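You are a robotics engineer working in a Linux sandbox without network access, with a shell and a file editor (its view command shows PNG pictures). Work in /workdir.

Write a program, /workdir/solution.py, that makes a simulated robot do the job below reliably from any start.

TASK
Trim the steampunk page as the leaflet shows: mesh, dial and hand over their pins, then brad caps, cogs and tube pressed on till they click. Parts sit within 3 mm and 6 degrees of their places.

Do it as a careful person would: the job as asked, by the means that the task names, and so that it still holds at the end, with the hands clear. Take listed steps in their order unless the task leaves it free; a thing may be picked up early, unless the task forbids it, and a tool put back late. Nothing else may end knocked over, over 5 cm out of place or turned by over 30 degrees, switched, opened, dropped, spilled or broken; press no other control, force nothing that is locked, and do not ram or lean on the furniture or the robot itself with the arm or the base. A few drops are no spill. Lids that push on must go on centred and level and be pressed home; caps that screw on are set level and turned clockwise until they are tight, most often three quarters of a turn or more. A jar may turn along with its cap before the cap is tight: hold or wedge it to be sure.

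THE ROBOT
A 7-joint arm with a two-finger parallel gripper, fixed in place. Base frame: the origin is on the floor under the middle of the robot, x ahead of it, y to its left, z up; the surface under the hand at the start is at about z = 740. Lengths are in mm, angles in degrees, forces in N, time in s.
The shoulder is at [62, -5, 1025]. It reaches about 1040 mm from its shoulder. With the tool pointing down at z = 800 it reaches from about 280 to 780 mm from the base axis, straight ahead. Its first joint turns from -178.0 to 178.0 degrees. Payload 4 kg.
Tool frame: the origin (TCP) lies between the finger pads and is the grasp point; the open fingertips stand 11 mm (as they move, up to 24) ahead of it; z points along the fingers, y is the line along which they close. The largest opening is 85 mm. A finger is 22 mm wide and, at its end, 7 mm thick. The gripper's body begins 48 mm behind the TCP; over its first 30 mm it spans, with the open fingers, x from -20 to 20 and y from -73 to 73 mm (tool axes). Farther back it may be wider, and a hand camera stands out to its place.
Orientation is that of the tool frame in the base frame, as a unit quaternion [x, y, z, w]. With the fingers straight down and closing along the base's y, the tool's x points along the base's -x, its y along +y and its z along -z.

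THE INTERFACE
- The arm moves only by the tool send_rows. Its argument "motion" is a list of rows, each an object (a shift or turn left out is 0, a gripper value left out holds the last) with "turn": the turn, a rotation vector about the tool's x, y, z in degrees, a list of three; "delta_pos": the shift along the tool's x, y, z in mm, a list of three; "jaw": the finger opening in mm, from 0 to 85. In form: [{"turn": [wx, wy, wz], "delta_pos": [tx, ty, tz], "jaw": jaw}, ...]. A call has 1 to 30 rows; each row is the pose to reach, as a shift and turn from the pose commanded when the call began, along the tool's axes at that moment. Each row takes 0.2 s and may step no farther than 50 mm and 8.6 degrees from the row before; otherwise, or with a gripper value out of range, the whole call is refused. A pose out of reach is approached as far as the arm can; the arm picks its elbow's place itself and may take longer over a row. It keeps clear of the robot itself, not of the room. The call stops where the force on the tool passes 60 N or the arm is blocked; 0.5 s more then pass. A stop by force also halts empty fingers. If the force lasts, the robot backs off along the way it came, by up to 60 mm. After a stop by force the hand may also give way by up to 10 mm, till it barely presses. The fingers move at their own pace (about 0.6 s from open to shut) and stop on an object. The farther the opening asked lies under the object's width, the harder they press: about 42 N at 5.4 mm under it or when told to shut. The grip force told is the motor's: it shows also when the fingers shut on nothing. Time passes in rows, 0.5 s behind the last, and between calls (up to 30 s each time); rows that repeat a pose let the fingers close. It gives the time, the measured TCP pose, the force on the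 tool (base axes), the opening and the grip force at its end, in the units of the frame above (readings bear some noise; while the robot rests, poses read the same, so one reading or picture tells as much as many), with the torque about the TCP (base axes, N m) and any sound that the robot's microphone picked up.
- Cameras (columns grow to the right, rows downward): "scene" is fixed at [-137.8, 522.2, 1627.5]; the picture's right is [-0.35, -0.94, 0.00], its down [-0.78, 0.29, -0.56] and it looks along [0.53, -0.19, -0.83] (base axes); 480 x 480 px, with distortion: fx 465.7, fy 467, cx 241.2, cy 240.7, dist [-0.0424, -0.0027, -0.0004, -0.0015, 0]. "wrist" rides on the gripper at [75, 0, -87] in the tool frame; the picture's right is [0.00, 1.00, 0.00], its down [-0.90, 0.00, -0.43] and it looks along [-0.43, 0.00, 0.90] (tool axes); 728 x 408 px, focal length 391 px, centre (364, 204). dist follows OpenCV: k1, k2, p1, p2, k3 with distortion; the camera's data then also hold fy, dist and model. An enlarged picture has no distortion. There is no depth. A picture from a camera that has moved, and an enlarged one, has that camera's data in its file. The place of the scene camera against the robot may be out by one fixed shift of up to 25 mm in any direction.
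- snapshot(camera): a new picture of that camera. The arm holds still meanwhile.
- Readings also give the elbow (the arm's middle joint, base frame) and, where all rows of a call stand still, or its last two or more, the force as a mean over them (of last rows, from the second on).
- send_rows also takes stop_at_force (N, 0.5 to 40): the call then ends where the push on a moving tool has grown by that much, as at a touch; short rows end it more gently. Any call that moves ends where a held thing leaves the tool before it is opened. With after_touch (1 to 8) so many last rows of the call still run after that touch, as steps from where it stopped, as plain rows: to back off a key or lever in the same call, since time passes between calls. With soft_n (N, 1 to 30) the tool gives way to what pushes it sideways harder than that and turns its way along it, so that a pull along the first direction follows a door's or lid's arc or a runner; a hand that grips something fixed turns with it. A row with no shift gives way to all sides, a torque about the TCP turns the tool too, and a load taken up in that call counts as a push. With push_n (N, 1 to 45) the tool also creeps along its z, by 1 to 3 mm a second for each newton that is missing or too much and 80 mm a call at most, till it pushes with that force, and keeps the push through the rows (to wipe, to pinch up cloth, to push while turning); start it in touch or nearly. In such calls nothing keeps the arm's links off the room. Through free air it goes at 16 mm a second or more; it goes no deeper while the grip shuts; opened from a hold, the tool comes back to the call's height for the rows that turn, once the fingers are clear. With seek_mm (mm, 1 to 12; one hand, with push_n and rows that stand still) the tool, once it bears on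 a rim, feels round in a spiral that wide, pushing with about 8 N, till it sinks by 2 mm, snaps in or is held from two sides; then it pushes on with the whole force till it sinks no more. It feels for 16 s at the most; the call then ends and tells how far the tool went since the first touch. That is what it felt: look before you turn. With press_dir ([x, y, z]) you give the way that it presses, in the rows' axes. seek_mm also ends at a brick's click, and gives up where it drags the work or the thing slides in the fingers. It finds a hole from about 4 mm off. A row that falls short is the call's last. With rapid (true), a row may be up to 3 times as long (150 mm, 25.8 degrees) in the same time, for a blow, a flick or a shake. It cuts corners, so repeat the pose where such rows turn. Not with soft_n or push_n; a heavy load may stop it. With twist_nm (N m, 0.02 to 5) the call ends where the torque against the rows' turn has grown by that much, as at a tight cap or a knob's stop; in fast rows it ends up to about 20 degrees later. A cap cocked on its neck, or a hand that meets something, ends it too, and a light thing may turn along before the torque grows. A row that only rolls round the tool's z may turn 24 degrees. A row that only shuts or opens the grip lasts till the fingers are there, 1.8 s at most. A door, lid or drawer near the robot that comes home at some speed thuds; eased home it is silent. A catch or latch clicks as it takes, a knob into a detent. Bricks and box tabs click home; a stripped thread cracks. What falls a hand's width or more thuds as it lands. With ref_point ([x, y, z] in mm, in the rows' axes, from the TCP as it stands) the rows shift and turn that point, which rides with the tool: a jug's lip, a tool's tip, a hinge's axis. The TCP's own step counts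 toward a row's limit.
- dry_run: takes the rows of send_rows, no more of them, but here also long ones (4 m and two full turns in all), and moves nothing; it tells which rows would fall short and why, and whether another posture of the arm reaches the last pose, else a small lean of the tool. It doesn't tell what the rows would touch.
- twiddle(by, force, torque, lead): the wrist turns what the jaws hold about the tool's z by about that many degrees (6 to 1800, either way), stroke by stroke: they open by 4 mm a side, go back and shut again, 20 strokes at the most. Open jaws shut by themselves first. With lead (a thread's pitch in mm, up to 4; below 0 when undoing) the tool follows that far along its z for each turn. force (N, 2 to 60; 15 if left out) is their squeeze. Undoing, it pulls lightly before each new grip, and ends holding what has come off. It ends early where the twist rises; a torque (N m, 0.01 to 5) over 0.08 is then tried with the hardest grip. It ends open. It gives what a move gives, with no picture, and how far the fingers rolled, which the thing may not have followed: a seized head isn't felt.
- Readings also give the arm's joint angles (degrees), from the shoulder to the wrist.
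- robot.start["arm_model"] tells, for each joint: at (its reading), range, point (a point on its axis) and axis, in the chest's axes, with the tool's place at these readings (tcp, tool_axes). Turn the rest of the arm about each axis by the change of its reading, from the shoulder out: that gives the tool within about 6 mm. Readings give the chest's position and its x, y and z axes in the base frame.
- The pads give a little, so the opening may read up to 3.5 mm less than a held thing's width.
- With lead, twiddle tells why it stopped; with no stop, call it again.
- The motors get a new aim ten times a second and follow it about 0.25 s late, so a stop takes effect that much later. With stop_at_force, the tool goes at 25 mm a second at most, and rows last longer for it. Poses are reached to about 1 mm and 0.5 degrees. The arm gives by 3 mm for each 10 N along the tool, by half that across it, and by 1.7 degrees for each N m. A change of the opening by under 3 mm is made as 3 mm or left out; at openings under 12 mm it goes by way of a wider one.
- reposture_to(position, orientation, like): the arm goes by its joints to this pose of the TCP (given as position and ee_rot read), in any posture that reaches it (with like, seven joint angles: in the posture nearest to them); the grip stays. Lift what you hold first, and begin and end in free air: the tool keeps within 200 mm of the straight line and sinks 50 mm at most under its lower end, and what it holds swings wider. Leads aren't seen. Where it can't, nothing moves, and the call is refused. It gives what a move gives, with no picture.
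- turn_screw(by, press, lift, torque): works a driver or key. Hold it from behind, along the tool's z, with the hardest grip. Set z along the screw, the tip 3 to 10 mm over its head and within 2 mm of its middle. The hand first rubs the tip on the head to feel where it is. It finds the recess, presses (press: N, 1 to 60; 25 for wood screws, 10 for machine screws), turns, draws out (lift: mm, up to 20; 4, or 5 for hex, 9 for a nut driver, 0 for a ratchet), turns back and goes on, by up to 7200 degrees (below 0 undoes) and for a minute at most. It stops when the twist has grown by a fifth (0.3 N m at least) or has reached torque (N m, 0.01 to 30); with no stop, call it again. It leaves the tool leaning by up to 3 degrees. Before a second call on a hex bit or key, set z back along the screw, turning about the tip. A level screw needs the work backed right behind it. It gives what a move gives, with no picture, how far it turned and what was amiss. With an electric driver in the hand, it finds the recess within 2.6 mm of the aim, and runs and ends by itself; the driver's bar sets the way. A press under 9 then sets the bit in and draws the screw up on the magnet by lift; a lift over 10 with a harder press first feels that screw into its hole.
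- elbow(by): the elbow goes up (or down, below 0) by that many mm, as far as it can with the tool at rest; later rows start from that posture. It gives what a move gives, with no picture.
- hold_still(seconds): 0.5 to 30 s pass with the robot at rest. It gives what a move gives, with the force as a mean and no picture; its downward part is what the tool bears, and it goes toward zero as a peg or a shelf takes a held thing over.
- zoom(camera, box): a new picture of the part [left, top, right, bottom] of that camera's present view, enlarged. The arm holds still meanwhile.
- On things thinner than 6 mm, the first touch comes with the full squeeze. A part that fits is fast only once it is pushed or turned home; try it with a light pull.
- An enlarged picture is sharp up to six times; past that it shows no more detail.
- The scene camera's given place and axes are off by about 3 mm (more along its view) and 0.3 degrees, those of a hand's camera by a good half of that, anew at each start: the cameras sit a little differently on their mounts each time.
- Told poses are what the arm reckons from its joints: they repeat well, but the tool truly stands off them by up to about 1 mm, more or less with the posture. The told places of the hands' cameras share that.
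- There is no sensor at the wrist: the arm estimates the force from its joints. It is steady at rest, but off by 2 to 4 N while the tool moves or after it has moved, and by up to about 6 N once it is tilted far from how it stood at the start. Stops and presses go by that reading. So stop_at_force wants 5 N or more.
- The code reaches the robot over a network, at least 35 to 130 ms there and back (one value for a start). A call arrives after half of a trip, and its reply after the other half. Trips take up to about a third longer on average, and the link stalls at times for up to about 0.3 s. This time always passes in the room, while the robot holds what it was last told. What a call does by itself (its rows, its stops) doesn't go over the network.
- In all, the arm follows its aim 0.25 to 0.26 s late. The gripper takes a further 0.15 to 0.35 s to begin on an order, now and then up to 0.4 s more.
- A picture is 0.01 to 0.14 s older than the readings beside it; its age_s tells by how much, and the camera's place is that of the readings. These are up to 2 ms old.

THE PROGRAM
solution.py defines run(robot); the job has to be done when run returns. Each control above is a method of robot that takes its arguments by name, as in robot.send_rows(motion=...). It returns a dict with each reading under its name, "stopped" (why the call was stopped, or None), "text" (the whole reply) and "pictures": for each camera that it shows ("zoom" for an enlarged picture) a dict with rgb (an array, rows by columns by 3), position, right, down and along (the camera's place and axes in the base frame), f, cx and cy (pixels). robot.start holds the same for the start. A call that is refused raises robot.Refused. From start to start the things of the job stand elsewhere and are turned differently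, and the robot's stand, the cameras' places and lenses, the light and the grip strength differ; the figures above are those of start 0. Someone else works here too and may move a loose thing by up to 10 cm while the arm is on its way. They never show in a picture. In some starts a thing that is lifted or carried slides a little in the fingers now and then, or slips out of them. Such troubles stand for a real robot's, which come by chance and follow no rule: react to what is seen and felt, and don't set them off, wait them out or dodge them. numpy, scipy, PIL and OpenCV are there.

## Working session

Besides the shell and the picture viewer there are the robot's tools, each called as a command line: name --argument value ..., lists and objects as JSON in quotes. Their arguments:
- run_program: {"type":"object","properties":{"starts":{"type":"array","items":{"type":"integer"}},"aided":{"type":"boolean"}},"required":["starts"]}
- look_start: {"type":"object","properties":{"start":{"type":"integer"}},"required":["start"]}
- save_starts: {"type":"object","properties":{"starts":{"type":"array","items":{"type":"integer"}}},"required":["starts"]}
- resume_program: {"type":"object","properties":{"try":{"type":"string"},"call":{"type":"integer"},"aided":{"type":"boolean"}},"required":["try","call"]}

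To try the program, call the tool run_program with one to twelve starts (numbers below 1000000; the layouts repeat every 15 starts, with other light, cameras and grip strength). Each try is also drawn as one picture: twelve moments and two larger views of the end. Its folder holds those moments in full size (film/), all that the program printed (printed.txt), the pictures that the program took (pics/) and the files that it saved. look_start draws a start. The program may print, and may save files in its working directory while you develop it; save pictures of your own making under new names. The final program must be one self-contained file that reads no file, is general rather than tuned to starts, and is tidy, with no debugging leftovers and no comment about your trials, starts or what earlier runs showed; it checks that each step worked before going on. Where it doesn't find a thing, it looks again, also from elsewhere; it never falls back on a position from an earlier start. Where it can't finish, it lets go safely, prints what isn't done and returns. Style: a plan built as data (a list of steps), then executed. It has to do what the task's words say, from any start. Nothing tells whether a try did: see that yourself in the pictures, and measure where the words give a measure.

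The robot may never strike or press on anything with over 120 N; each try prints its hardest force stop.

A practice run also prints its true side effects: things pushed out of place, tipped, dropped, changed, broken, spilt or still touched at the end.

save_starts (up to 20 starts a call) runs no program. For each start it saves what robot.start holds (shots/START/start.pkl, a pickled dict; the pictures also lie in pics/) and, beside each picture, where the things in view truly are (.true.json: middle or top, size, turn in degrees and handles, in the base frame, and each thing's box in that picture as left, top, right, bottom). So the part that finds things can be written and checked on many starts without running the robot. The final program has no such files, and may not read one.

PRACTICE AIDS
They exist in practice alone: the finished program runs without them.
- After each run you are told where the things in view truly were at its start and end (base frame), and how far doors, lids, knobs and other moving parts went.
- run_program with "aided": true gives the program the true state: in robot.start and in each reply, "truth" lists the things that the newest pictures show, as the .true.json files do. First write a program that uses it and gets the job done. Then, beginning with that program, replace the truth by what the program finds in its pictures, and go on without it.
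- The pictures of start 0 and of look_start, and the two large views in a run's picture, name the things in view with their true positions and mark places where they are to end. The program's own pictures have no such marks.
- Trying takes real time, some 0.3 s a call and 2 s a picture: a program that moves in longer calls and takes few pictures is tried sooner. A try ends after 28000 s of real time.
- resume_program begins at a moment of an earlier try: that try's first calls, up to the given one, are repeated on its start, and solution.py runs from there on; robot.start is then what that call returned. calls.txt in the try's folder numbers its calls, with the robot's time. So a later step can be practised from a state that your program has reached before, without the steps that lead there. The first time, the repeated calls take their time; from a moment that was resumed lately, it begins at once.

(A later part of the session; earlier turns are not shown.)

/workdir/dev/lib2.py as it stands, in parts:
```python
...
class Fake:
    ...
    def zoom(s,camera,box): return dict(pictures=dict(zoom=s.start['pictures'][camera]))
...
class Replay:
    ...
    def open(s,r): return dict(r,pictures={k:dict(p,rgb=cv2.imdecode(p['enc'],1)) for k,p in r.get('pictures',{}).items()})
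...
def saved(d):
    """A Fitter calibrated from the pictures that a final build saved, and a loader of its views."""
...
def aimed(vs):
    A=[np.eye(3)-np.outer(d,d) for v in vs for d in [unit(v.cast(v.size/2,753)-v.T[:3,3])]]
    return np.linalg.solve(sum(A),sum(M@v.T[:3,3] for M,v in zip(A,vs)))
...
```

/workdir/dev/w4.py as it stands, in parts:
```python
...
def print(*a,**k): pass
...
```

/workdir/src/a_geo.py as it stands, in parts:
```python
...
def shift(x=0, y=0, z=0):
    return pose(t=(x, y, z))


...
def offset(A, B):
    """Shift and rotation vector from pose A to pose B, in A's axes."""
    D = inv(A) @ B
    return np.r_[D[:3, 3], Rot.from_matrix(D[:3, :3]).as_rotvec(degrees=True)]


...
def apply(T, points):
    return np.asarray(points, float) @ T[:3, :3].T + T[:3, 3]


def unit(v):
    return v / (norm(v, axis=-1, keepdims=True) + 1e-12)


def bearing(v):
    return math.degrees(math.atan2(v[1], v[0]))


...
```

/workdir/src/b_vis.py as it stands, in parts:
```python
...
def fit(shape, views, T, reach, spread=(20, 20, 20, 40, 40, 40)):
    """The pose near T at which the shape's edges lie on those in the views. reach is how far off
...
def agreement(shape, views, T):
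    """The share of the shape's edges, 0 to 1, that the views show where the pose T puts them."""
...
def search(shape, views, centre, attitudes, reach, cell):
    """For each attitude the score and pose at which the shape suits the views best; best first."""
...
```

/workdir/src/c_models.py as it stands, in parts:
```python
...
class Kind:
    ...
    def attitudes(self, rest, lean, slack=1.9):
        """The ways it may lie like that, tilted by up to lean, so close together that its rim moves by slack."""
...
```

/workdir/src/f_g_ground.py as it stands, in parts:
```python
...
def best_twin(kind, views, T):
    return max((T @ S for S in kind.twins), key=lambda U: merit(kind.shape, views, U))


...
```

```bash
cd /workdir; cat dev/w5.py dev/w6.py dev/lib2.py dev/x8.py build.py; ls dev | head -100
```

```text
exec(open('/workdir/dev/lib2.py').read())
f,view=saved('056_start170'); k=f.kinds['cap']; print(f.arm.wood); out=[]
for a,b in ((216,218),(245,247),(267,269),(272,274),(367,369),(371,373),(390,392),(394,396)):
    vs=[view(a),view(b)]; s,T=locate(k,vs,aimed(vs),f.ground())
    tint=[v.tint(v.sample(v.project(apply(T,k.shape.spots))),'grey').mean().round(2) for v in vs]
    rgb=[v.sample(v.project(apply(T,k.shape.spots))).mean(0) for v in vs]
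    print(a,'%.2f'%s,apply(T,k.shape.middle).round(1),'tilt %.0f'%slant(T[:3,2]),'agree',[round(agreement(k.shape,[v],T),2) for v in vs],'tint',np.array(tint),rgb[0].round(),'misfit %.1f'%f.ground().misfit(k,T))
    for v in vs:
        c=v.project(apply(T,k.shape.middle)); im=cv2.resize(cv2.getRectSubPix(v.rgb,(160,160),tuple(map(float,c))),None,fx=3,fy=3,interpolation=cv2.INTER_CUBIC)
        uv=v.outline(k.shape,T)[1]; w=v.match(k.shape,T,max(1.2,.25*v.scale(T[:3,3])))[-1]
        for p,x in zip(uv,w): cv2.circle(im,tuple(((p-c+80)*3).astype(int).tolist()),1,(0,255,0) if x>.25 else (255,0,0),-1)
        out.append(im)
cv2.imwrite('/tmp/w5.png',np.vstack([np.hstack(out[i:i+4]) for i in range(0,16,4)])[:,:,::-1])
exec(open('/workdir/dev/lib2.py').read())
K=make_kinds(); last=None
def mismatch(k,vs,T):
    c=apply(T,k.shape.middle); n=unit(np.cross(vs[0].T[:3,3]-c,vs[1].T[:3,3]-c)); n*=np.sign(n@vs[0].T[:3,1])
    best=[]
    for v in vs:
        U=max((fit(k.shape,[v],shift(*d*n)@T,1.0,spread=(1,1,1,.3,.3,.3)) for d in (-.7,0,.7)),key=lambda U:agreement(k.shape,[v],U))
        best.append((n@(apply(U,k.shape.middle)-c),agreement(k.shape,[v],U)))
    side=np.sign((vs[0].T[:3,3]-vs[1].T[:3,3])@vs[0].T[:3,0])
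    return side*(best[0][0]-best[1][0]),np.mean([b[1] for b in best])
for o in samples(('cap','small cog','middle cog','large cog'),sys.argv[1]):
    if (o['truth'].get('tilt') or 0)>5: continue
    k=K[o['kind']]; vs=o['views']
    T=search(k.shape,vs,o['aim'],k.attitudes(k.rest,0),10,.7)[0][1]; T=fit(k.shape,vs,best_twin(k,vs,fit(k.shape,vs,T,1.6)),1.0)
    e,a=mismatch(k,vs,T)
    if o['run']!=last: print('\n'+o['run'],end=' '); last=o['run']
    print('%s %.2f(%.2f>%.2f)'%(o['kind'][0],e,agreement(k.shape,vs,T),a),end=' ')
if len(sys.argv)>2:
    f,view=saved('056_start170'); k=K['cap']; print('\n170',end=' ')
    for a,b in ((183,185),(216,218),(292,294),(296,298),(339,341)):
        vs=[view(a),view(b)]; T=fit(k.shape,vs,search(k.shape,vs,aimed(vs),k.attitudes(k.rest,0),10,.7)[0][1],1.6); e,g=mismatch(k,vs,T)
        print('%.2f(%.2f>%.2f)'%(e,agreement(k.shape,vs,T),g),end=' ')
import glob,sys,os,json,pickle,time
exec(''.join(open(f).read() for f in sorted(glob.glob('/workdir/src/*.py'))))
np.set_printoptions(suppress=True,precision=2,linewidth=190)
_s=open('/workdir/dev/lib.py').read()
exec(_s[_s.index('def loadv'):])
def mkview(d):
    v=View.__new__(View); v.__dict__.update(d); v.blurs={}; return v
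def truth(s):
    d=json.load(open(f'/workdir/shots/{s}/pics/000_scene.true.json'))
    return d if isinstance(d,list) else d['things'] if 'things' in d else d[list(d)[0]]
def truepage(L):
    m=[t for t in L if 'patch' in t['name']][0]
    return pose(turn('z', m['yaw']), m['centre']) @ shift(165, -65, 753 - m['centre'][2])
class Fake:
    class Refused(Exception): pass
    def __init__(s,n):
        s.start=pickle.load(open(f'/workdir/shots/{n}/start.pkl','rb')); s.k=Kinematics(s.start); s.q=s.k.q0.copy(); s.T=s.k.tool.copy(); s.w=85; s.t=0
    def rep(s): return dict(stopped=None,text='',t=s.t,position=s.T[:3,3].copy(),ee_rot=Rot.from_matrix(s.T[:3,:3]).as_quat(),gripper_width=s.w,**{'joint angles':np.degrees(s.q)})
    def send_rows(s,motion,**kw):
        T0=s.T; prev=np.eye(4); assert len(motion)<=30
        for r in motion:
            N=nudge(np.r_[r['delta_pos'],r['turn']]); x=offset(prev,N); prev=N
            assert norm(x[:3])<=50 and norm(x[3:])<=8.6,x
            q=s.k.solve(T0@N,s.q,margin=0,tidy=.3); s.w=r.get('jaw',s.w); s.t+=.2
            if q is None: print('   SHORT'); break
            s.q,s.T=q,T0@N
        return s.rep()
    def reposture_to(s,position,orientation,like):
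        s.q=np.radians(like); s.T=pose(Rot.from_quat(orientation).as_matrix(),position); return s.rep()
    def snapshot(s,camera): return dict(pictures=s.start['pictures'])
    def zoom(s,camera,box): return dict(pictures=dict(zoom=s.start['pictures'][camera]))
def dataset():
    out={}
    for f in sorted(glob.glob('/workdir/runs/00[89]_start*/data.pkl')):
        d=pickle.load(open(f,'rb')); n=int(f.split('start')[1].split('/')[0])
        d['cal']=[mkview(v) for v in d['cal']]; d['survey']=[mkview(v) for v in d['survey']]
        d['close']=[(a,t,[mkview(v) for v in vs]) for a,t,vs in d['close']]
        out[n]=d
    return out
def ortho(v,page,x0,x1,y0,y1,res=1.,z=-4):
    X,Y=np.meshgrid(np.arange(x0,x1,res),np.arange(y1,y0,-res))
    uv=v.project(apply(page,np.stack([X,Y,X*0+z],-1)))
    return v.sample(uv,.5),v.shows(uv)
NAMES={'patch':'mesh','dial':'dial','watch hand':'hand','brad':'cap','large':'large cog','middle':'middle cog','small':'small cog','tube':'tube'}
def kname(n):
    for k,v in NAMES.items():
        if k in n: return v
def nearest_truth(a,t,vs):
    c=[x for x in t if kname(x['name'])==kname(a)]
    if not c: return None
    return min(c,key=lambda x:norm(vs[0].project(np.array(x['centre']))-vs[0].size/2))
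def tape(name):
    f=sorted(glob.glob(f'/workdir/runs/{name}/tape.pkl') or glob.glob(f'/workdir/runs/{name}*/tape.pkl'))[-1]
    st,log=pickle.load(open(f,'rb'))
    for r in [st]+[r for n,k,r in log]:
        if isinstance(r,dict):
            for p in r.get('pictures',{}).values(): p['enc']=p.pop('rgb')
    return st,log
def img(r):
    p=list(r['pictures'].values())[-1]; return cv2.imdecode(p['enc'],1)
def pic(r):
    p=list(r['pictures'].values())[-1]; return dict(p,rgb=img(r))
def extra(r): return [l for l in r['text'].splitlines() if not l.startswith(('t:','position','chest','elbow','joint','ee_rot','wrist_t','contact_f','gripper_w','grasp_f','mean force','picture'))]
class Replay:
    class Refused(Exception): pass
    class End(Exception): pass
    def __init__(s,name,until=10**9):
        st,s.log=tape(name); s.i=0; s.until=until; s.start=s.open(st)
    def open(s,r): return dict(r,pictures={k:dict(p,rgb=cv2.imdecode(p['enc'],1)) for k,p in r.get('pictures',{}).items()})
    def __getattr__(s,name):
        def call(**kw):
            if s.i>=min(s.until,len(s.log)): raise s.End()
            n,k,r=s.log[s.i]; s.i+=1
            assert n==name,(s.i,n,name)
            if isinstance(r,str): raise s.Refused(r)
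            return s.open(r)
        return call
class Checked(Replay):
    """Replay that reports where the calls differ from the tape's."""
    def __getattr__(s,name):
        inner=Replay.__getattr__(s,name)
        def call(**kw):
            if s.i<len(s.log) and s.log[s.i][0]==name=='send_rows':
                a,b=kw['motion'][-1],s.log[s.i][1]['motion'][-1]
                d=max(np.abs(np.subtract(a['delta_pos'],b['delta_pos'])).max(),np.abs(np.subtract(a['turn'],b['turn'])).max())
                if d>0.3: sys.stdout.write('  differs at %d by %.1f\n'%(s.i,d))
            return inner(**kw)
        return call

def saved(d):
    """A Fitter calibrated from the pictures that a final build saved, and a loader of its views."""
    import re
    files={int(os.path.basename(f).split('_')[0]):f for f in sorted(glob.glob(f'/workdir/runs/{d}/pics/*.png'))}
    def load(i): return dict(json.load(open(files[i][:-3]+'json')),rgb=cv2.imread(files[i])[:,:,::-1])
    f=Fitter(Fake(20)); wrists=[i for i in sorted(files) if 'wrist' in files[i] and i>0]
    f.arm.wood[:]=(205,160,108)
    while True:
        s,f.page=locate_page(f.artwork,View(load(wrists.pop(0))))
        if s>0.35: break
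    f.look=lambda *a,**k:[View(load(wrists.pop(0)),f.arm.mount,f.arm.wood)]
    f.calibrate()
    view=lambda i:View(load(i),f.arm.mount,f.arm.wood)
    views=[view(i) for i in sorted(files) if 'zoom' in files[i]][:5]
    bare=apply(f.page,[(x,y,BOARD) for x in np.r_[-300:-110:10,120:310:10] for y in range(-140,141,10)])
    f.arm.wood[:]=np.median(np.vstack([v.sample(v.project(bare))[v.shows(v.project(bare))] for v in views]),0)
    return f,view
def aimed(vs):
    A=[np.eye(3)-np.outer(d,d) for v in vs for d in [unit(v.cast(v.size/2,753)-v.T[:3,3])]]
    return np.linalg.solve(sum(A),sum(M@v.T[:3,3] for M,v in zip(A,vs)))
def samples(kinds=None,pat='*'):
    for p in sorted(glob.glob(f'/workdir/dev/set/{pat}.pkl')):
        for o in pickle.load(open(p,'rb')):
            if kinds is None or o['kind'] in kinds:
                o['views']=[View(dict(q,rgb=cv2.imdecode(q['enc'],1)),o['mount'],o['wood']) for q in o['pics']]
                yield o
def run(robot):
    f = Fitter(robot); arm = f.arm; f.find_page()
    rng = np.random.default_rng(int(abs(f.page[0, 3] * 1000)))
    take, shove = f.take, f.shove
    def take2(thing, grip):
        S = grip.seat
        print('TAKE at', apply(inv(f.page), thing.middle).round(), 'slant %.0f' % slant(thing.T[:3, 2]), 'lean %.0f -> %.0f' % (slant(-(thing.T @ grip.hold)[:3, 2]), slant(-(S @ grip.hold)[:3, 2])),
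              'tilt %.0f' % slant(S[:3, 2]), 'up', S[2, :3].round(2))
        take(thing, grip)
    def shove2(thing):
        print('SHOVE at', apply(inv(f.page), thing.middle).round(), 'slant %.0f' % slant(thing.T[:3, 2]))
        shove(thing)
    f.take, f.shove = take2, shove2
    for k in range(6):
        print('ROUND', k, arm.reply['t'])
        for attempt in range(5):
            try:
                thing, grip = f.fetch(HAND)
                f.travel(f.above(grip.seat @ inv(f.inside)))
                break
            except (Trouble, robot.Refused) as e:
                print('TROUBLE', e); f.make_safe()
        else:
            print('FAILED'); return
        print('GOT', arm.reply['t'])
        # leave it lying on its side or back somewhere on the board
        for _ in range(200):
            R = turn('z', rng.uniform(0, 360)) @ f.kinds['hand'].tumbled[rng.integers(3)]
            R = Rot.from_rotvec(rng.normal(0, 20, 3), degrees=True).as_matrix() @ R
            spot = apply(f.page, (rng.choice([-1, 1]) * rng.uniform(130, 290), rng.uniform(-120, 120), rng.uniform(25, 45)))
            goal = pose(R, spot) @ inv(f.inside)
            if 420 < norm(spot[:2]) < 660 and slant(-goal[:3, 2]) < 60 and f.kin.posture(f.above(goal)) is not None: break
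        else:
            goal = pose(arm.aim[:3, :3], apply(f.page, (170, 0, 90)))
        try:
            f.travel(f.above(goal))
        except Trouble as e: print('TROUBLE', e)
        arm.jaws(arm.width + 14); f.let_go()
        f.things.remove(thing) if thing in f.things else None
import glob,sys,re
src=''.join(open(f).read() for f in sorted(glob.glob('/workdir/src/*.py')))
if sys.argv[1:]==['final']:
    src=''.join(l for l in src.splitlines(True) if '#DEV' not in l).rstrip()+'\n'
else:
    src+=open('/workdir/dev/hooks.py').read()
    for f in sys.argv[1:]: src+='\n\n'+open(f'/workdir/dev/{f}.py').read()
open('/workdir/solution.py','w').write(src)
compile(src,'solution.py','exec')
arm0.py
ba.py
base.py
cal.pkl
calls.py
collect.py
exp1.py
gauge0.pkl
head.py
hooks.py
keep.pkl
kin.py
lib.py
lib2.py
main.py
mem.py
mkres.py
mkset.py
models.py
mon.py
mont.py
page3.pkl
press.pkl
q1.py
q2.py
q3.py
res.py
res_0.pkl
res_1.pkl
res_cap_hand_tube.pkl
res_mesh_dial_large_middle_small.pkl
rows.txt
set
slide_t.py
t1.py
t10.py
t11.py
t12.py
t13.py
t14.py
t15.py
t2.py
t3.py
t4.py
t5.py
t6.py
t7.py
t8.py
t9.py
things.pkl
top_t.py
tr.py
u1.py
u2.py
u3.py
u4.py
u5.py
u6.py
u7.py
v1.pkl
v1.py
v1_016_start39.pkl
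v2.py
v3.py
v4.py
v5.py
v6.py
vis.py
w1.py
w2.py
w3.py
w4.py
w5.py
w6.py
x1.py
x2.py
x3.py
x4.py
x5.py
x6.py
x7.py
x8.py
x9.py
```

```bash
cd /workdir; cp -r src src_bak_056; OMP_NUM_THREADS=1 python dev/w5.py; cat src/e_arm.py
```

```text
calibrated [ 0.53  1.43  0.89  0.26  0.07 -0.12] [377.85 483.64 753.43] [ -0.05   0.02 -44.87] 0.47 [2115, 2202, 1740, 1788, 2045]
[193.93 151.86 101.74]
216 0.57 [580.4 280.9 755.3] tilt 0 agree [np.float32(0.81), np.float32(0.24)] tint [1.   0.98] [154. 141. 131.] misfit 0.0
245 0.48 [517.9 334.7 754.5] tilt 168 agree [np.float32(0.46), np.float32(0.81)] tint [1.   0.42] [159. 152. 149.] misfit 0.8
267 0.27 [509.1 331.  755.4] tilt 0 agree [np.float32(0.32), np.float32(0.28)] tint [0.71 0.83] [133. 119. 106.] misfit 0.0
272 0.34 [509.2 333.2 755.6] tilt 86 agree [np.float32(0.36), np.float32(0.75)] tint [0.8  0.06] [148. 132. 116.] misfit 0.9
367 0.32 [509.5 333.5 755.8] tilt 87 agree [np.float32(0.38), np.float32(0.67)] tint [0.99 0.06] [151. 137. 125.] misfit 0.6
371 0.29 [508.7 332.4 758.5] tilt 34 agree [np.float32(0.51), np.float32(0.23)] tint [0.9  0.71] [150. 138. 126.] misfit 0.6
390 0.29 [435.9 282.8 755.5] tilt 0 agree [np.float32(0.19), np.float32(0.35)] tint [0.91 0.95] [124. 111.  97.] misfit 0.0
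394 0.24 [435.6 282.  755.7] tilt 26 agree [np.float32(0.4), np.float32(0.24)] tint [1.   0.97] [117. 104.  90.] misfit 1.9
def fingertip(width):
    """How far the fingertips stand ahead of the TCP at this opening."""
    return math.sqrt(57.5 ** 2 - (width / 2 - 5.5) ** 2) - 33.4


def finger_boxes(width, wider=0.0):
    """Pad, backing and link of both fingers as (low, high) corners in the tool frame."""
    y, z = width / 2, fingertip(width)
    right = [((-11, y, z - 38), (11, y + 7.5 + wider, z)), ((-9, y, z - 45), (9, y + 14 + wider, z - 9)),
             ((-18, y + 2, z - 62), (18, y + 34, z - 36))]
    return right + [((a[0], -b[1], a[2]), (b[0], -a[1], b[2])) for a, b in right]


BODY = np.vstack([skin(low, high, 20) for low, high in (
    ((-20, -73, -110), (20, 73, -48)), ((55, -16, -125), (105, 16, -80)), ((-62, -18, -130), (-30, 18, -85)),
    ((-48, -48, -300), (48, 48, -95)), ((40, -48, -175), (100, 48, -145)))])


def hand_points(width, opening=None):
    """Points on the hand, for fingers that move between the two openings."""
    boxes = finger_boxes(width, 0 if opening is None else (opening - width) / 2)
    points = np.vstack([skin(low, high, (3.7, 6, 18)[k % 3]) for k, (low, high) in enumerate(boxes)])
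    keep = (points[:, 2] > fingertip(width) - 16) | (np.abs(points[:, 0]) > 17)
    return np.vstack([points[keep], BODY])


YIELD = 0.4  # mm that the arm gives for each newton
SPLAY = 0.00055  # it gives outwards too: by this share for each mm of reach


class Arm:
    """The robot's controls in terms of poses in the base frame."""

    def __init__(self, robot):
        self.robot, self.kin = robot, Kinematics(robot.start)
        self.clicks = 0  # snaps heard, less pops
        self.note(robot.start)
        self.lens = View(robot.start['pictures']['wrist'])
        self.camera = inv(self.T) @ self.lens.told
        self.mount, self.wood = np.eye(4), self.lens.wood

    def note(self, reply, aim=None, settle=0.0):
        """Takes in a reply. Rows count from the commanded pose, so that is kept as aim."""
        self.reply = reply
        self.T = pose(Rot.from_quat(reply['ee_rot']).as_matrix(), reply['position'])
        self.q = np.radians(reply['joint angles'])
        self.width = reply['gripper_width']
        if aim is None or reply['stopped'] or self.misses(aim, 2.5):
            self.aim = self.T
        else:
            self.aim = aim @ nudge(settle * offset(aim, self.T))
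        heard = str(reply.get('heard', ''))
        self.clicks += heard.count('snap') + heard.count('click') - heard.count('pop')
        if reply['stopped'] or heard: print('      !', (reply['stopped'] or '')[:60], heard, reply['contact_force'])  #DEV
        return reply['stopped']

    def follow(self, path, jaw=None, **options):
        """Goes through the poses. Returns why it stopped, or None."""
        for first in range(0, len(path), 30):
            steps = [offset(self.aim, T) for T in path[first:first + 30]]
            rows = [dict(delta_pos=x[:3].tolist(), turn=x[3:].tolist()) for x in steps]
            if jaw is not None:
                rows = [dict(row, jaw=float(jaw)) for row in rows]
            last = path[first + len(rows) - 1]
            stopped = self.note(self.robot.send_rows(motion=rows, **options), last, 0.25 * (norm(steps[-1]) > 10))
            if stopped or self.misses(last, 15):
                return stopped
        return None

    def line(self, goal, step=40, jaw=None, **options):
        return self.follow(between(self.aim, goal, step) + [goal], jaw, **options)

    def creep(self, goals):
        """Goes to the goals in turn, slowly over the last stretch, and stops at a touch."""
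        path = [T for A, B in zip([self.aim] + goals, goals) for T in between(A, B, 1 if B is goals[-1] else 4)]
        return self.follow(path, stop_at_force=7)

    def jaws(self, width):
        self.follow([self.aim] * 3, min(85, width))

    def push(self, force, side=(0, 0, 0)):
        """Bears straight down with that force; side is a shift across it."""
        way = -unit(np.r_[SPLAY * self.T[:2, 3], 1])
        self.follow([shift(*side) @ self.aim] * 6, push_n=min(force, 45), press_dir=(way @ self.aim[:3, :3]).tolist())
        if force > 45:
            self.follow([shift(*way * (force - 45) * YIELD) @ self.aim] * 4)

    def gripping(self):
        return self.reply['grasp_force'] > 4 and self.width > 3

    def misses(self, goal, mm):
        x = offset(self.T, goal)
        return max(norm(x[:3]), norm(x[3:])) > mm

    def reposture(self, goal, q):
        try:
            self.note(self.robot.reposture_to(position=goal[:3, 3].tolist(), like=np.degrees(q).tolist(),
                                              orientation=Rot.from_matrix(goal[:3, :3]).as_quat().tolist()), goal)
        except self.robot.Refused as refusal:
            raise Trouble('the arm cannot get there') from refusal

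    def cramped(self):
        """Whether the upper arm stands so steep and so far round that it nears the robot's own body."""
        return abs(self.q[0]) > math.radians(86) and self.q[1] < math.radians(36)

    def make_room(self):
        """Swings the elbow towards the front; the tool keeps its place."""
        with contextlib.suppress(Trouble):
            self.reposture(self.aim, self.q - np.sign(self.q[0]) * np.radians([20, 0, 25, 0, 0, 0, 0]))

    def snap(self, point=None, field=None):
        """A hand camera picture; with field, enlarged to that many mm of height round the point."""
        if field is None:
            pic = self.robot.snapshot(camera='wrist')['pictures']['wrist']
        else:
            self.lens.T = self.T @ self.camera @ self.mount
            half = self.lens.size / 2 * np.clip(field * self.lens.scale(point) / self.lens.size[1], 1 / 6, 1)
            middle = np.clip(self.lens.project(point), half, self.lens.size - half)
            pic = self.robot.zoom(camera='wrist', box=np.r_[middle - half, middle + half].tolist())['pictures']['zoom']
        view = View(pic, self.mount, self.wood)
        view.tool, view.gap = self.T, self.width
        for low, high in finger_boxes(self.width):
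            view.hide(apply(self.T, skin(np.subtract(low, 1), np.add(high, 1), 100)))
        return view
```

View /tmp/w5.png

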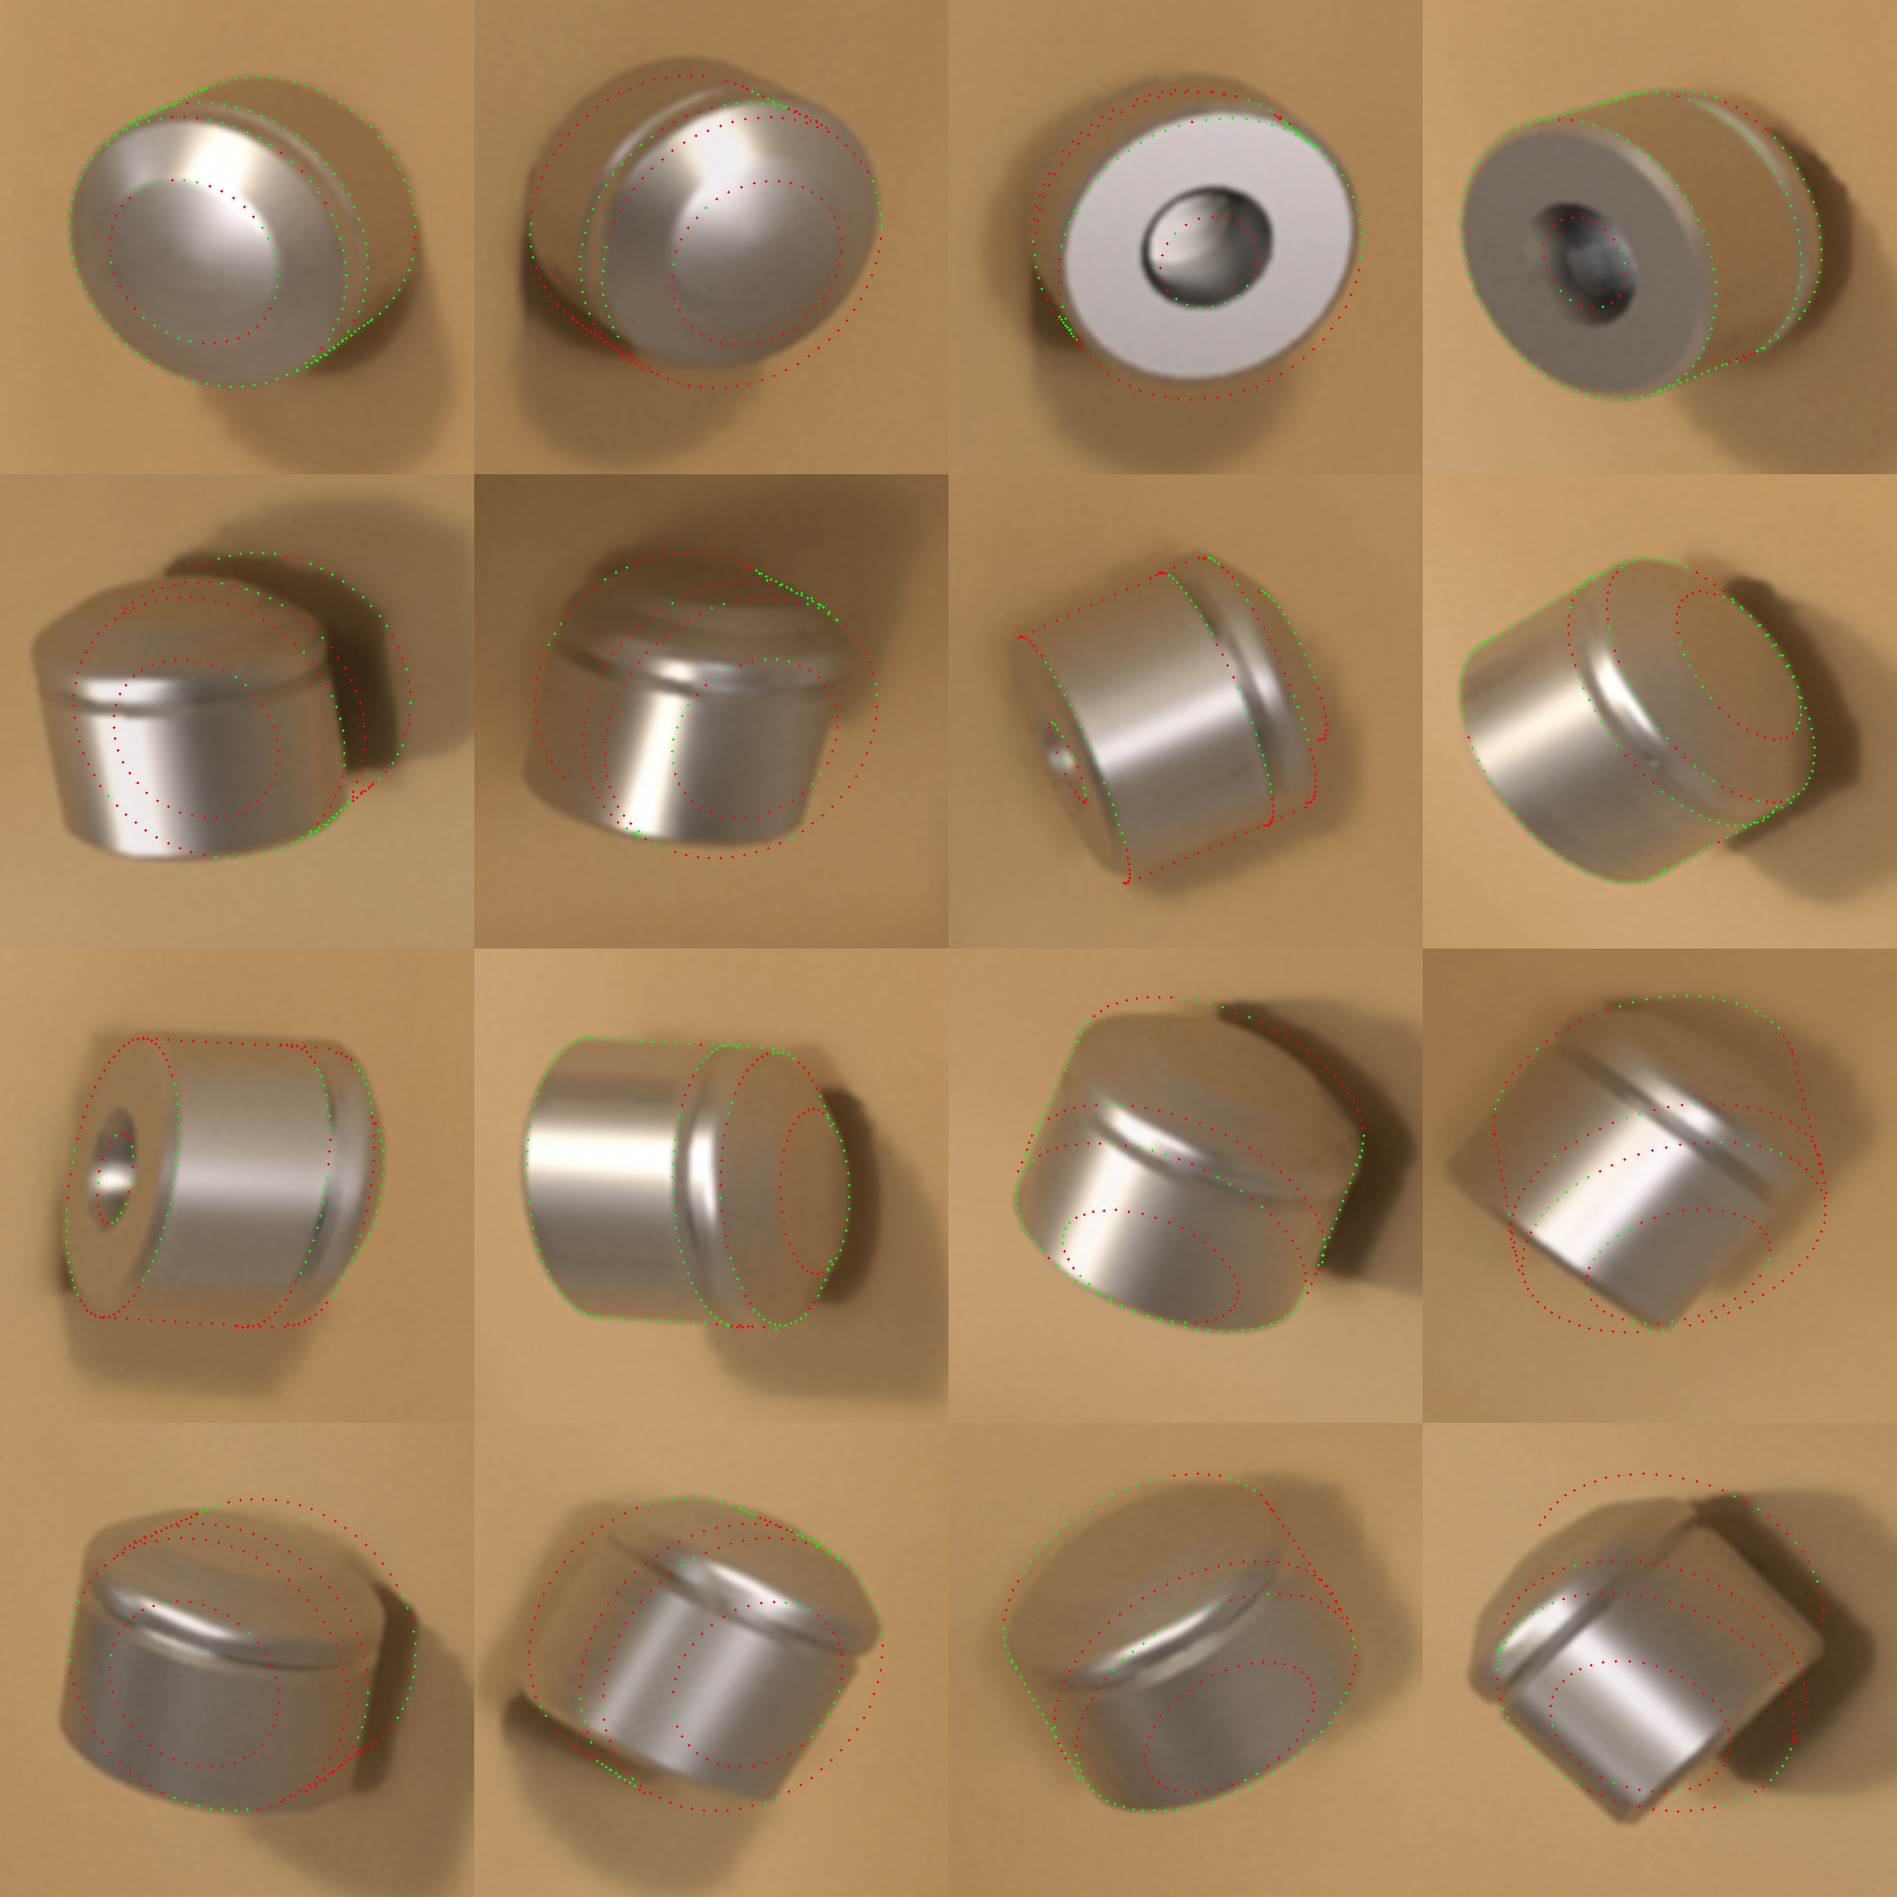

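```bash
cd /workdir; ls dev/set | tr '\n' ' '; OMP_NUM_THREADS=1 timeout 500 python dev/w6.py '04*' 1 | sed 's/([0-9.>]*)//g' | cut -c1-220
```

```text
032_start47.pkl 032_start48.pkl 032_start52.pkl 032_start55.pkl 034_start47.pkl 034_start52.pkl 034_start55.pkl 035_start41.pkl 035_start43.pkl 035_start52.pkl 036_start43.pkl 036_start52.pkl 036_start55.pkl 037_start43.pkl 037_start48.pkl 037_start52.pkl 039_start102.pkl 048_start46.pkl 048_start50.pkl 048_start54.pkl 048_start57.pkl 050_start125.pkl 051_start1.pkl 051_start125.pkl 051_start20.pkl 051_start35.pkl 051_start5.pkl 051_start50.pkl 052_start12.pkl 052_start14.pkl 052_start20.pkl 052_start3.pkl 052_start35.pkl 052_start5.pkl 052_start50.pkl 052_start9.pkl 054_start144.pkl 055_start125.pkl 055_start144.pkl 055_start148.pkl 055_start9.pkl 
048_start46 c 0.31 c 0.24 c -0.03 c 0.19 c 0.20 l 0.16 m 0.05 m 0.15 s 0.11 
048_start50 c -0.01 c -0.13 c -0.11 c -0.13 c 0.08 l -0.14 l -0.01 s -0.06 
048_start54 c -0.10 c -0.14 c -0.04 c 0.14 c 0.51 c 1.78 c -0.09 c 0.85 c 1.83 c 0.15 l 0.18 l -0.14 m -0.21 m 0.21 s -0.27 s -0.11 
048_start57 c 0.13 c -0.11 c -0.14 c 0.20 m 0.17 m 0.02 s 0.39 calibrated [ 0.53  1.43  0.89  0.26  0.07 -0.12] [377.85 483.64 753.43] [ -0.05   0.02 -44.87] 0.47 [2115, 2202, 1740, 1788, 2045]

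170 0.64 0.90 0.75 0.21 0.64 
```

```bash
cd /workdir; cat > dev/w7.py <<'E'
exec(open('/workdir/dev/lib2.py').read())
def mismatch(k,vs,T):
    c=apply(T,k.shape.middle); n=unit(np.cross(vs[0].T[:3,3]-c,vs[1].T[:3,3]-c)); n*=np.sign(n@vs[0].T[:3,1])
    best=[]
    for v in vs:
        U=max((fit(k.shape,[v],shift(*d*n)@T,1.0,spread=(1,1,1,.3,.3,.3)) for d in (-.7,0,.7)),key=lambda U:agreement(k.shape,[v],U))
        best.append((n@(apply(U,k.shape.middle)-c),agreement(k.shape,[v],U)))
    side=np.sign((vs[0].T[:3,3]-vs[1].T[:3,3])@vs[0].T[:3,0])
    return side*(best[0][0]-best[1][0]),np.mean([b[1] for b in best])
for d in sys.argv[1:]:
    f,view=saved(d); print(d)
    files={int(os.path.basename(p).split('_')[0]):p for p in sorted(glob.glob(f'/workdir/runs/{d}/pics/*zoom.png'))}
    for a in files:
        if a+2 in files:
            vs=[view(a),view(a+2)]
            if abs(norm(vs[0].T[:3,3]-vs[1].T[:3,3])-146)>5 or norm(offset(vs[0].T,vs[1].T)[3:])>2: continue
            c=aimed(vs); best=None
            for k in f.kinds.values():
                if k.name in('mesh','tube'): continue
                s,T=search(k.shape,vs,c,k.attitudes(k.rest,0,3),5,1.0)[0]
                if best is None or s>best[0]: best=s,k,T
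            s,k,T=best; T=fit(k.shape,vs,best_twin(k,vs,fit(k.shape,vs,T,1.6)),1.0); e,g=mismatch(k,vs,T)
            if g>.55: print(' ',a,k.name,c.round(),'yaw %.0f'%bearing(-vs[0].tool[:3,0] if vs[0].tool is not None else vs[0].T[:3,0]),'%.2f(%.2f>%.2f)'%(e,agreement(k.shape,vs,T),g))
E
OMP_NUM_THREADS=1 timeout 550 python dev/w7.py 056_start170 056_start169 > /tmp/a.txt & OMP_NUM_THREADS=1 timeout 550 python dev/w7.py 056_start168 056_start167 056_start166 >/tmp/b.txt; wait; cat /tmp/a.txt /tmp/b.txt
```

```text
calibrated [ 0.53  1.43  0.89  0.26  0.07 -0.12] [377.85 483.64 753.43] [ -0.05   0.02 -44.87] 0.47 [2115, 2202, 1740, 1788, 2045]
056_start170
  183 cap [528. 210. 756.] yaw 52 0.69(0.58>0.79)
  216 cap [579. 280. 754.] yaw 56 0.93(0.54>0.81)
  245 cap [516. 335. 755.] yaw 33 0.84(0.50>0.60)
  292 cap [489. 195. 757.] yaw 52 0.78(0.54>0.74)
  296 cap [489. 195. 755.] yaw -8 0.23(0.78>0.80)
  339 cap [430. 310. 755.] yaw 36 0.67(0.56>0.79)
calibrated [-0.09 -0.03  1.07  0.05  0.11 -0.09] [459.49  25.85 752.67] [ -0.05   0.06 -89.94] 0.27 [2182, 2296, 1845, 1851, 2070]
056_start169
  205 cap [506.   2. 577.] yaw 9 1.62(0.51>0.59)
  211 cap [ 347. -280.  754.] yaw -9 -0.32(0.79>0.87)
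  288 large cog [ 413. -130.  756.] yaw 12 -0.46(0.59>0.83)
  327 middle cog [492. 333. 756.] yaw 4 -0.38(0.75>0.86)
  367 cap [295. 155. 747.] yaw -62 -0.07(0.68>0.70)
calibrated [ 0.79 -0.18 -0.6  -0.11  0.01  0.02] [378.59 413.71 753.13] [ -0.03   0.05 -44.97] 0.25 [2177, 2323, 1809, 1869, 2042]
056_start168
  38 cap [344. 522. 594.] yaw 32 1.21(0.53>0.62)
  102 hand [572. 296. 753.] yaw 57 0.07(0.96>0.96)
  137 cap [409. 247. 755.] yaw 31 0.28(0.76>0.85)
  216 cap [422. 186. 755.] yaw 54 0.12(0.84>0.86)
  252 large cog [243. 517. 757.] yaw 35 0.11(0.84>0.84)
  294 middle cog [130. 468. 757.] yaw 45 0.00(0.85>0.85)
  357 cap [ 94. 663. 747.] yaw 52 0.19(0.56>0.60)
calibrated [-1.45  0.01  1.42  0.14  0.09 -0.02] [343.41 449.66 753.13] [  0.08   0.09 -45.09] 0.27 [2142, 2230, 1759, 1816, 2135]
056_start167
  103 hand [638. 356. 753.] yaw -31 -0.14(0.83>0.90)
  137 cap [369. 298. 754.] yaw 39 -0.43(0.73>0.80)
  242 cap [288. 272. 745.] yaw 74 -0.15(0.80>0.81)
  282 large cog [117. 527. 756.] yaw 48 0.10(0.81>0.81)
  362 small cog [212. 629. 756.] yaw 41 -0.20(0.66>0.64)
calibrated [ 0.81  0.15 -1.62 -0.14 -0.06  0.16] [342.63 520.05 753.21] [  0.02   0.07 -45.04] 0.35 [2195, 2309, 1858, 2066, 2144]
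056_start166
  104 hand [598. 428. 754.] yaw -24 -0.10(0.92>0.98)
  133 hand [517. 463. 753.] yaw 12 -0.13(0.95>0.98)
  168 cap [168. 517. 755.] yaw 12 -0.38(0.71>0.84)
  191 dial [420. 533. 751.] yaw 52 -0.27(0.86>0.87)
  216 cap [482. 226. 755.] yaw 55 -0.59(0.67>0.86)
  253 cap [446. 289. 755.] yaw 33 -0.53(0.73>0.87)
  293 large cog [376. 321. 756.] yaw 40 -0.32(0.65>0.85)
  331 middle cog [131. 582. 756.] yaw 47 -0.53(0.69>0.86)
  398 cap [363. 477. 763.] yaw -7 -0.03(0.71>0.72)
  489 dial [419. 531. 752.] yaw 22 -0.07(0.87>0.87)
```

```bash
cd /workdir; cat dev/res.py dev/mkres.py 2>/dev/null | head -60; cat dev/mkset.py; sed -n 1,30p src/a_geo.py
```

```text
FIRST = {'arm_model': {'at': [94.66, 25.77, -17.08, 83.7, 7.75, 71.67, 67.44], 'range': [[-175.0, 175.0], [-126.0, 126.0], [-175.0, 175.0], [2.0, 145.0], [-175.0, 175.0], [-117.0, 117.0], [-175.0, 175.0]], 'point': [[60.0, 0.0, -128.4], [65.4, 0.4, 0.0], [64.3, 92.1, 189.5], [50.9, 181.1, 379.7], [-31.0, 361.6, 315.0], [-69.7, 454.4, 281.8], [-69.9, 454.4, 114.3]], 'axis': [[0.0, 0.0, 1.0], [-0.9967, -0.0812, 0.0], [0.0353, -0.4333, -0.9006], [-0.9312, -0.3413, 0.1277], [0.3644, -0.8766, 0.3142], [-0.9234, -0.3839, -0.0003], [-0.0001, -0.0004, 1.0]], 'slides': [False, False, False, False, False, False, False], 'tcp': [-69.9, 454.5, -27.7], 'tool_axes': [[-1.0, -0.0003, -0.0001], [-0.0003, 1.0, 0.0004], [0.0001, 0.0004, -1.0]]}, 'chest axes': [[1.0, 0.0, 0.0], [0.0, 1.0, 0.0], [0.0, 0.0, 1.0]], 'chest position': [-0.2, 0.0, 1024.8], 'ee_rot': [0.0, 1.0, 0.0, 0.0], 'position': [-69.9, 454.4, 997.1]}
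def resumed(robot):
    robot.start["pictures"] = robot.snapshot(camera="wrist")["pictures"]
    robot.start.setdefault('arm_model', FIRST['arm_model'])
    f = Fitter(robot); f.kin = f.arm.kin = Kinematics(FIRST)
    f.arm.mount, f.page = nudge(np.array([0.01, -0.31, -4.7, 0.1, 0.05, -0.1])), pose(Rot.from_euler('xyz', [0.07, -0.03, -44.95], degrees=True).as_matrix(), [342.94, 378.21, 753.01])
    return f
def true(robot, name):
    return [t for t in robot.last_truth if name in t['name']][0]
import pickle,sys,re
run=sys.argv[1]
st,log=pickle.load(open(f'/workdir/runs/{run}/tape.pkl','rb'))
first={k:st[k] for k in ('arm_model','chest axes','chest position','ee_rot','position')}
line=[l for l in open(f'/workdir/runs/{run}/log.txt') if l.startswith('calibrated')][0]
m,p,e=[[float(x) for x in g.split()] for g in re.findall(r'\[([^\]]*)\]',line)[:3]]
open('/workdir/dev/res.py','w').write(f'''FIRST = {first!r}
def resumed(robot):
    robot.start["pictures"] = robot.snapshot(camera="wrist")["pictures"]
    robot.start.setdefault('arm_model', FIRST['arm_model'])
    f = Fitter(robot); f.kin = f.arm.kin = Kinematics(FIRST)
    f.arm.mount, f.page = nudge(np.array({m})), pose(Rot.from_euler('xyz', {e}, degrees=True).as_matrix(), {p})
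    return f
def true(robot, name):
    return [t for t in robot.last_truth if name in t['name']][0]
''')
exec(open('/workdir/dev/lib2.py').read())
import re
os.makedirs('/workdir/dev/set',exist_ok=True)
for path in sorted(glob.glob('/workdir/runs/0[345]*/tape.pkl')):
    name=path.split('/')[-2]
    m=re.search(r'calibrated \[(.*?)\] \[(.*?)\] \[(.*?)\]',open(path.replace('tape.pkl','log.txt')).read()) if os.path.exists(path.replace('tape.pkl','log.txt')) else None
    if not m: continue
    x,p,e=[np.array(g.split(),float) for g in m.groups()]
    mount,page=nudge(x),pose(Rot.from_euler('xyz',e,degrees=True).as_matrix(),p)
    st,log=tape(name); zs=[i for i,(n,k,r) in enumerate(log) if n=='zoom' and isinstance(r,dict)]
    if len(zs)<8 or not log[zs[0]][2].get('truth'): continue
    views=[View(pic(log[i][2]),mount) for i in zs[:5]]
    bare=apply(page,[(x,y,BOARD) for x in np.r_[-300:-110:10,120:310:10] for y in range(-140,141,10)])
    wood=np.median(np.vstack([v.sample(v.project(bare))[v.shows(v.project(bare))] for v in views]),0)
    out=[]; P=lambda i:log[i][2]['pictures']['zoom']
    for a,b in zip(zs,zs[1:]):
        d=norm(np.subtract(P(a)['position'],P(b)['position']))
        if not(140<d<152 and np.dot(P(a)['along'],P(b)['along'])>0.999 and np.dot(P(a)['right'],P(b)['right'])>0.999 and P(a)['position'][2]<1000): continue
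        vs=[View(pic(log[i][2]),mount,wood) for i in (a,b)]; c=aimed(vs)
        L=[t for t in log[b][2].get('truth') or [] if kname(t['name']) and 'board' not in t['name']]
        if not L: continue
        t=min(L,key=lambda t:norm(t['centre']-c))
        if norm(t['centre']-c)<14: out.append(dict(run=name,i=a,pics=[P(a),P(b)],mount=mount,page=page,wood=wood,aim=c,kind=kname(t['name']),truth=t))
    pickle.dump(out,open(f'/workdir/dev/set/{name}.pkl','wb'))
    print(name,len(out),[(o['kind'],o['truth'].get('tilt')) for o in out if o['kind']=='cap' and (o['truth'].get('tilt') or 0)>45].__len__(),end='; ',flush=True)
"""Trims the steampunk page: finds page and parts by their edges, then fits the parts one by one.

Poses are 4 x 4 matrices in mm. The page's frame has its origin in the middle of its printed face,
x to the right, y towards its top and z up. A part's frame has its origin at the foot of its bore.
"""
import contextlib
import functools
import itertools
import math
from dataclasses import dataclass

import cv2
import numpy as np
from numpy.linalg import inv, norm
from scipy import ndimage
from scipy.optimize import least_squares
from scipy.spatial.transform import Rotation as Rot


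class Trouble(Exception):
    """A step did not work."""


# ---------------------------------------------------------------- geometry

def pose(R=np.eye(3), t=(0, 0, 0)):
    T = np.eye(4)
    T[:3, :3], T[:3, 3] = R, t
    return T
```

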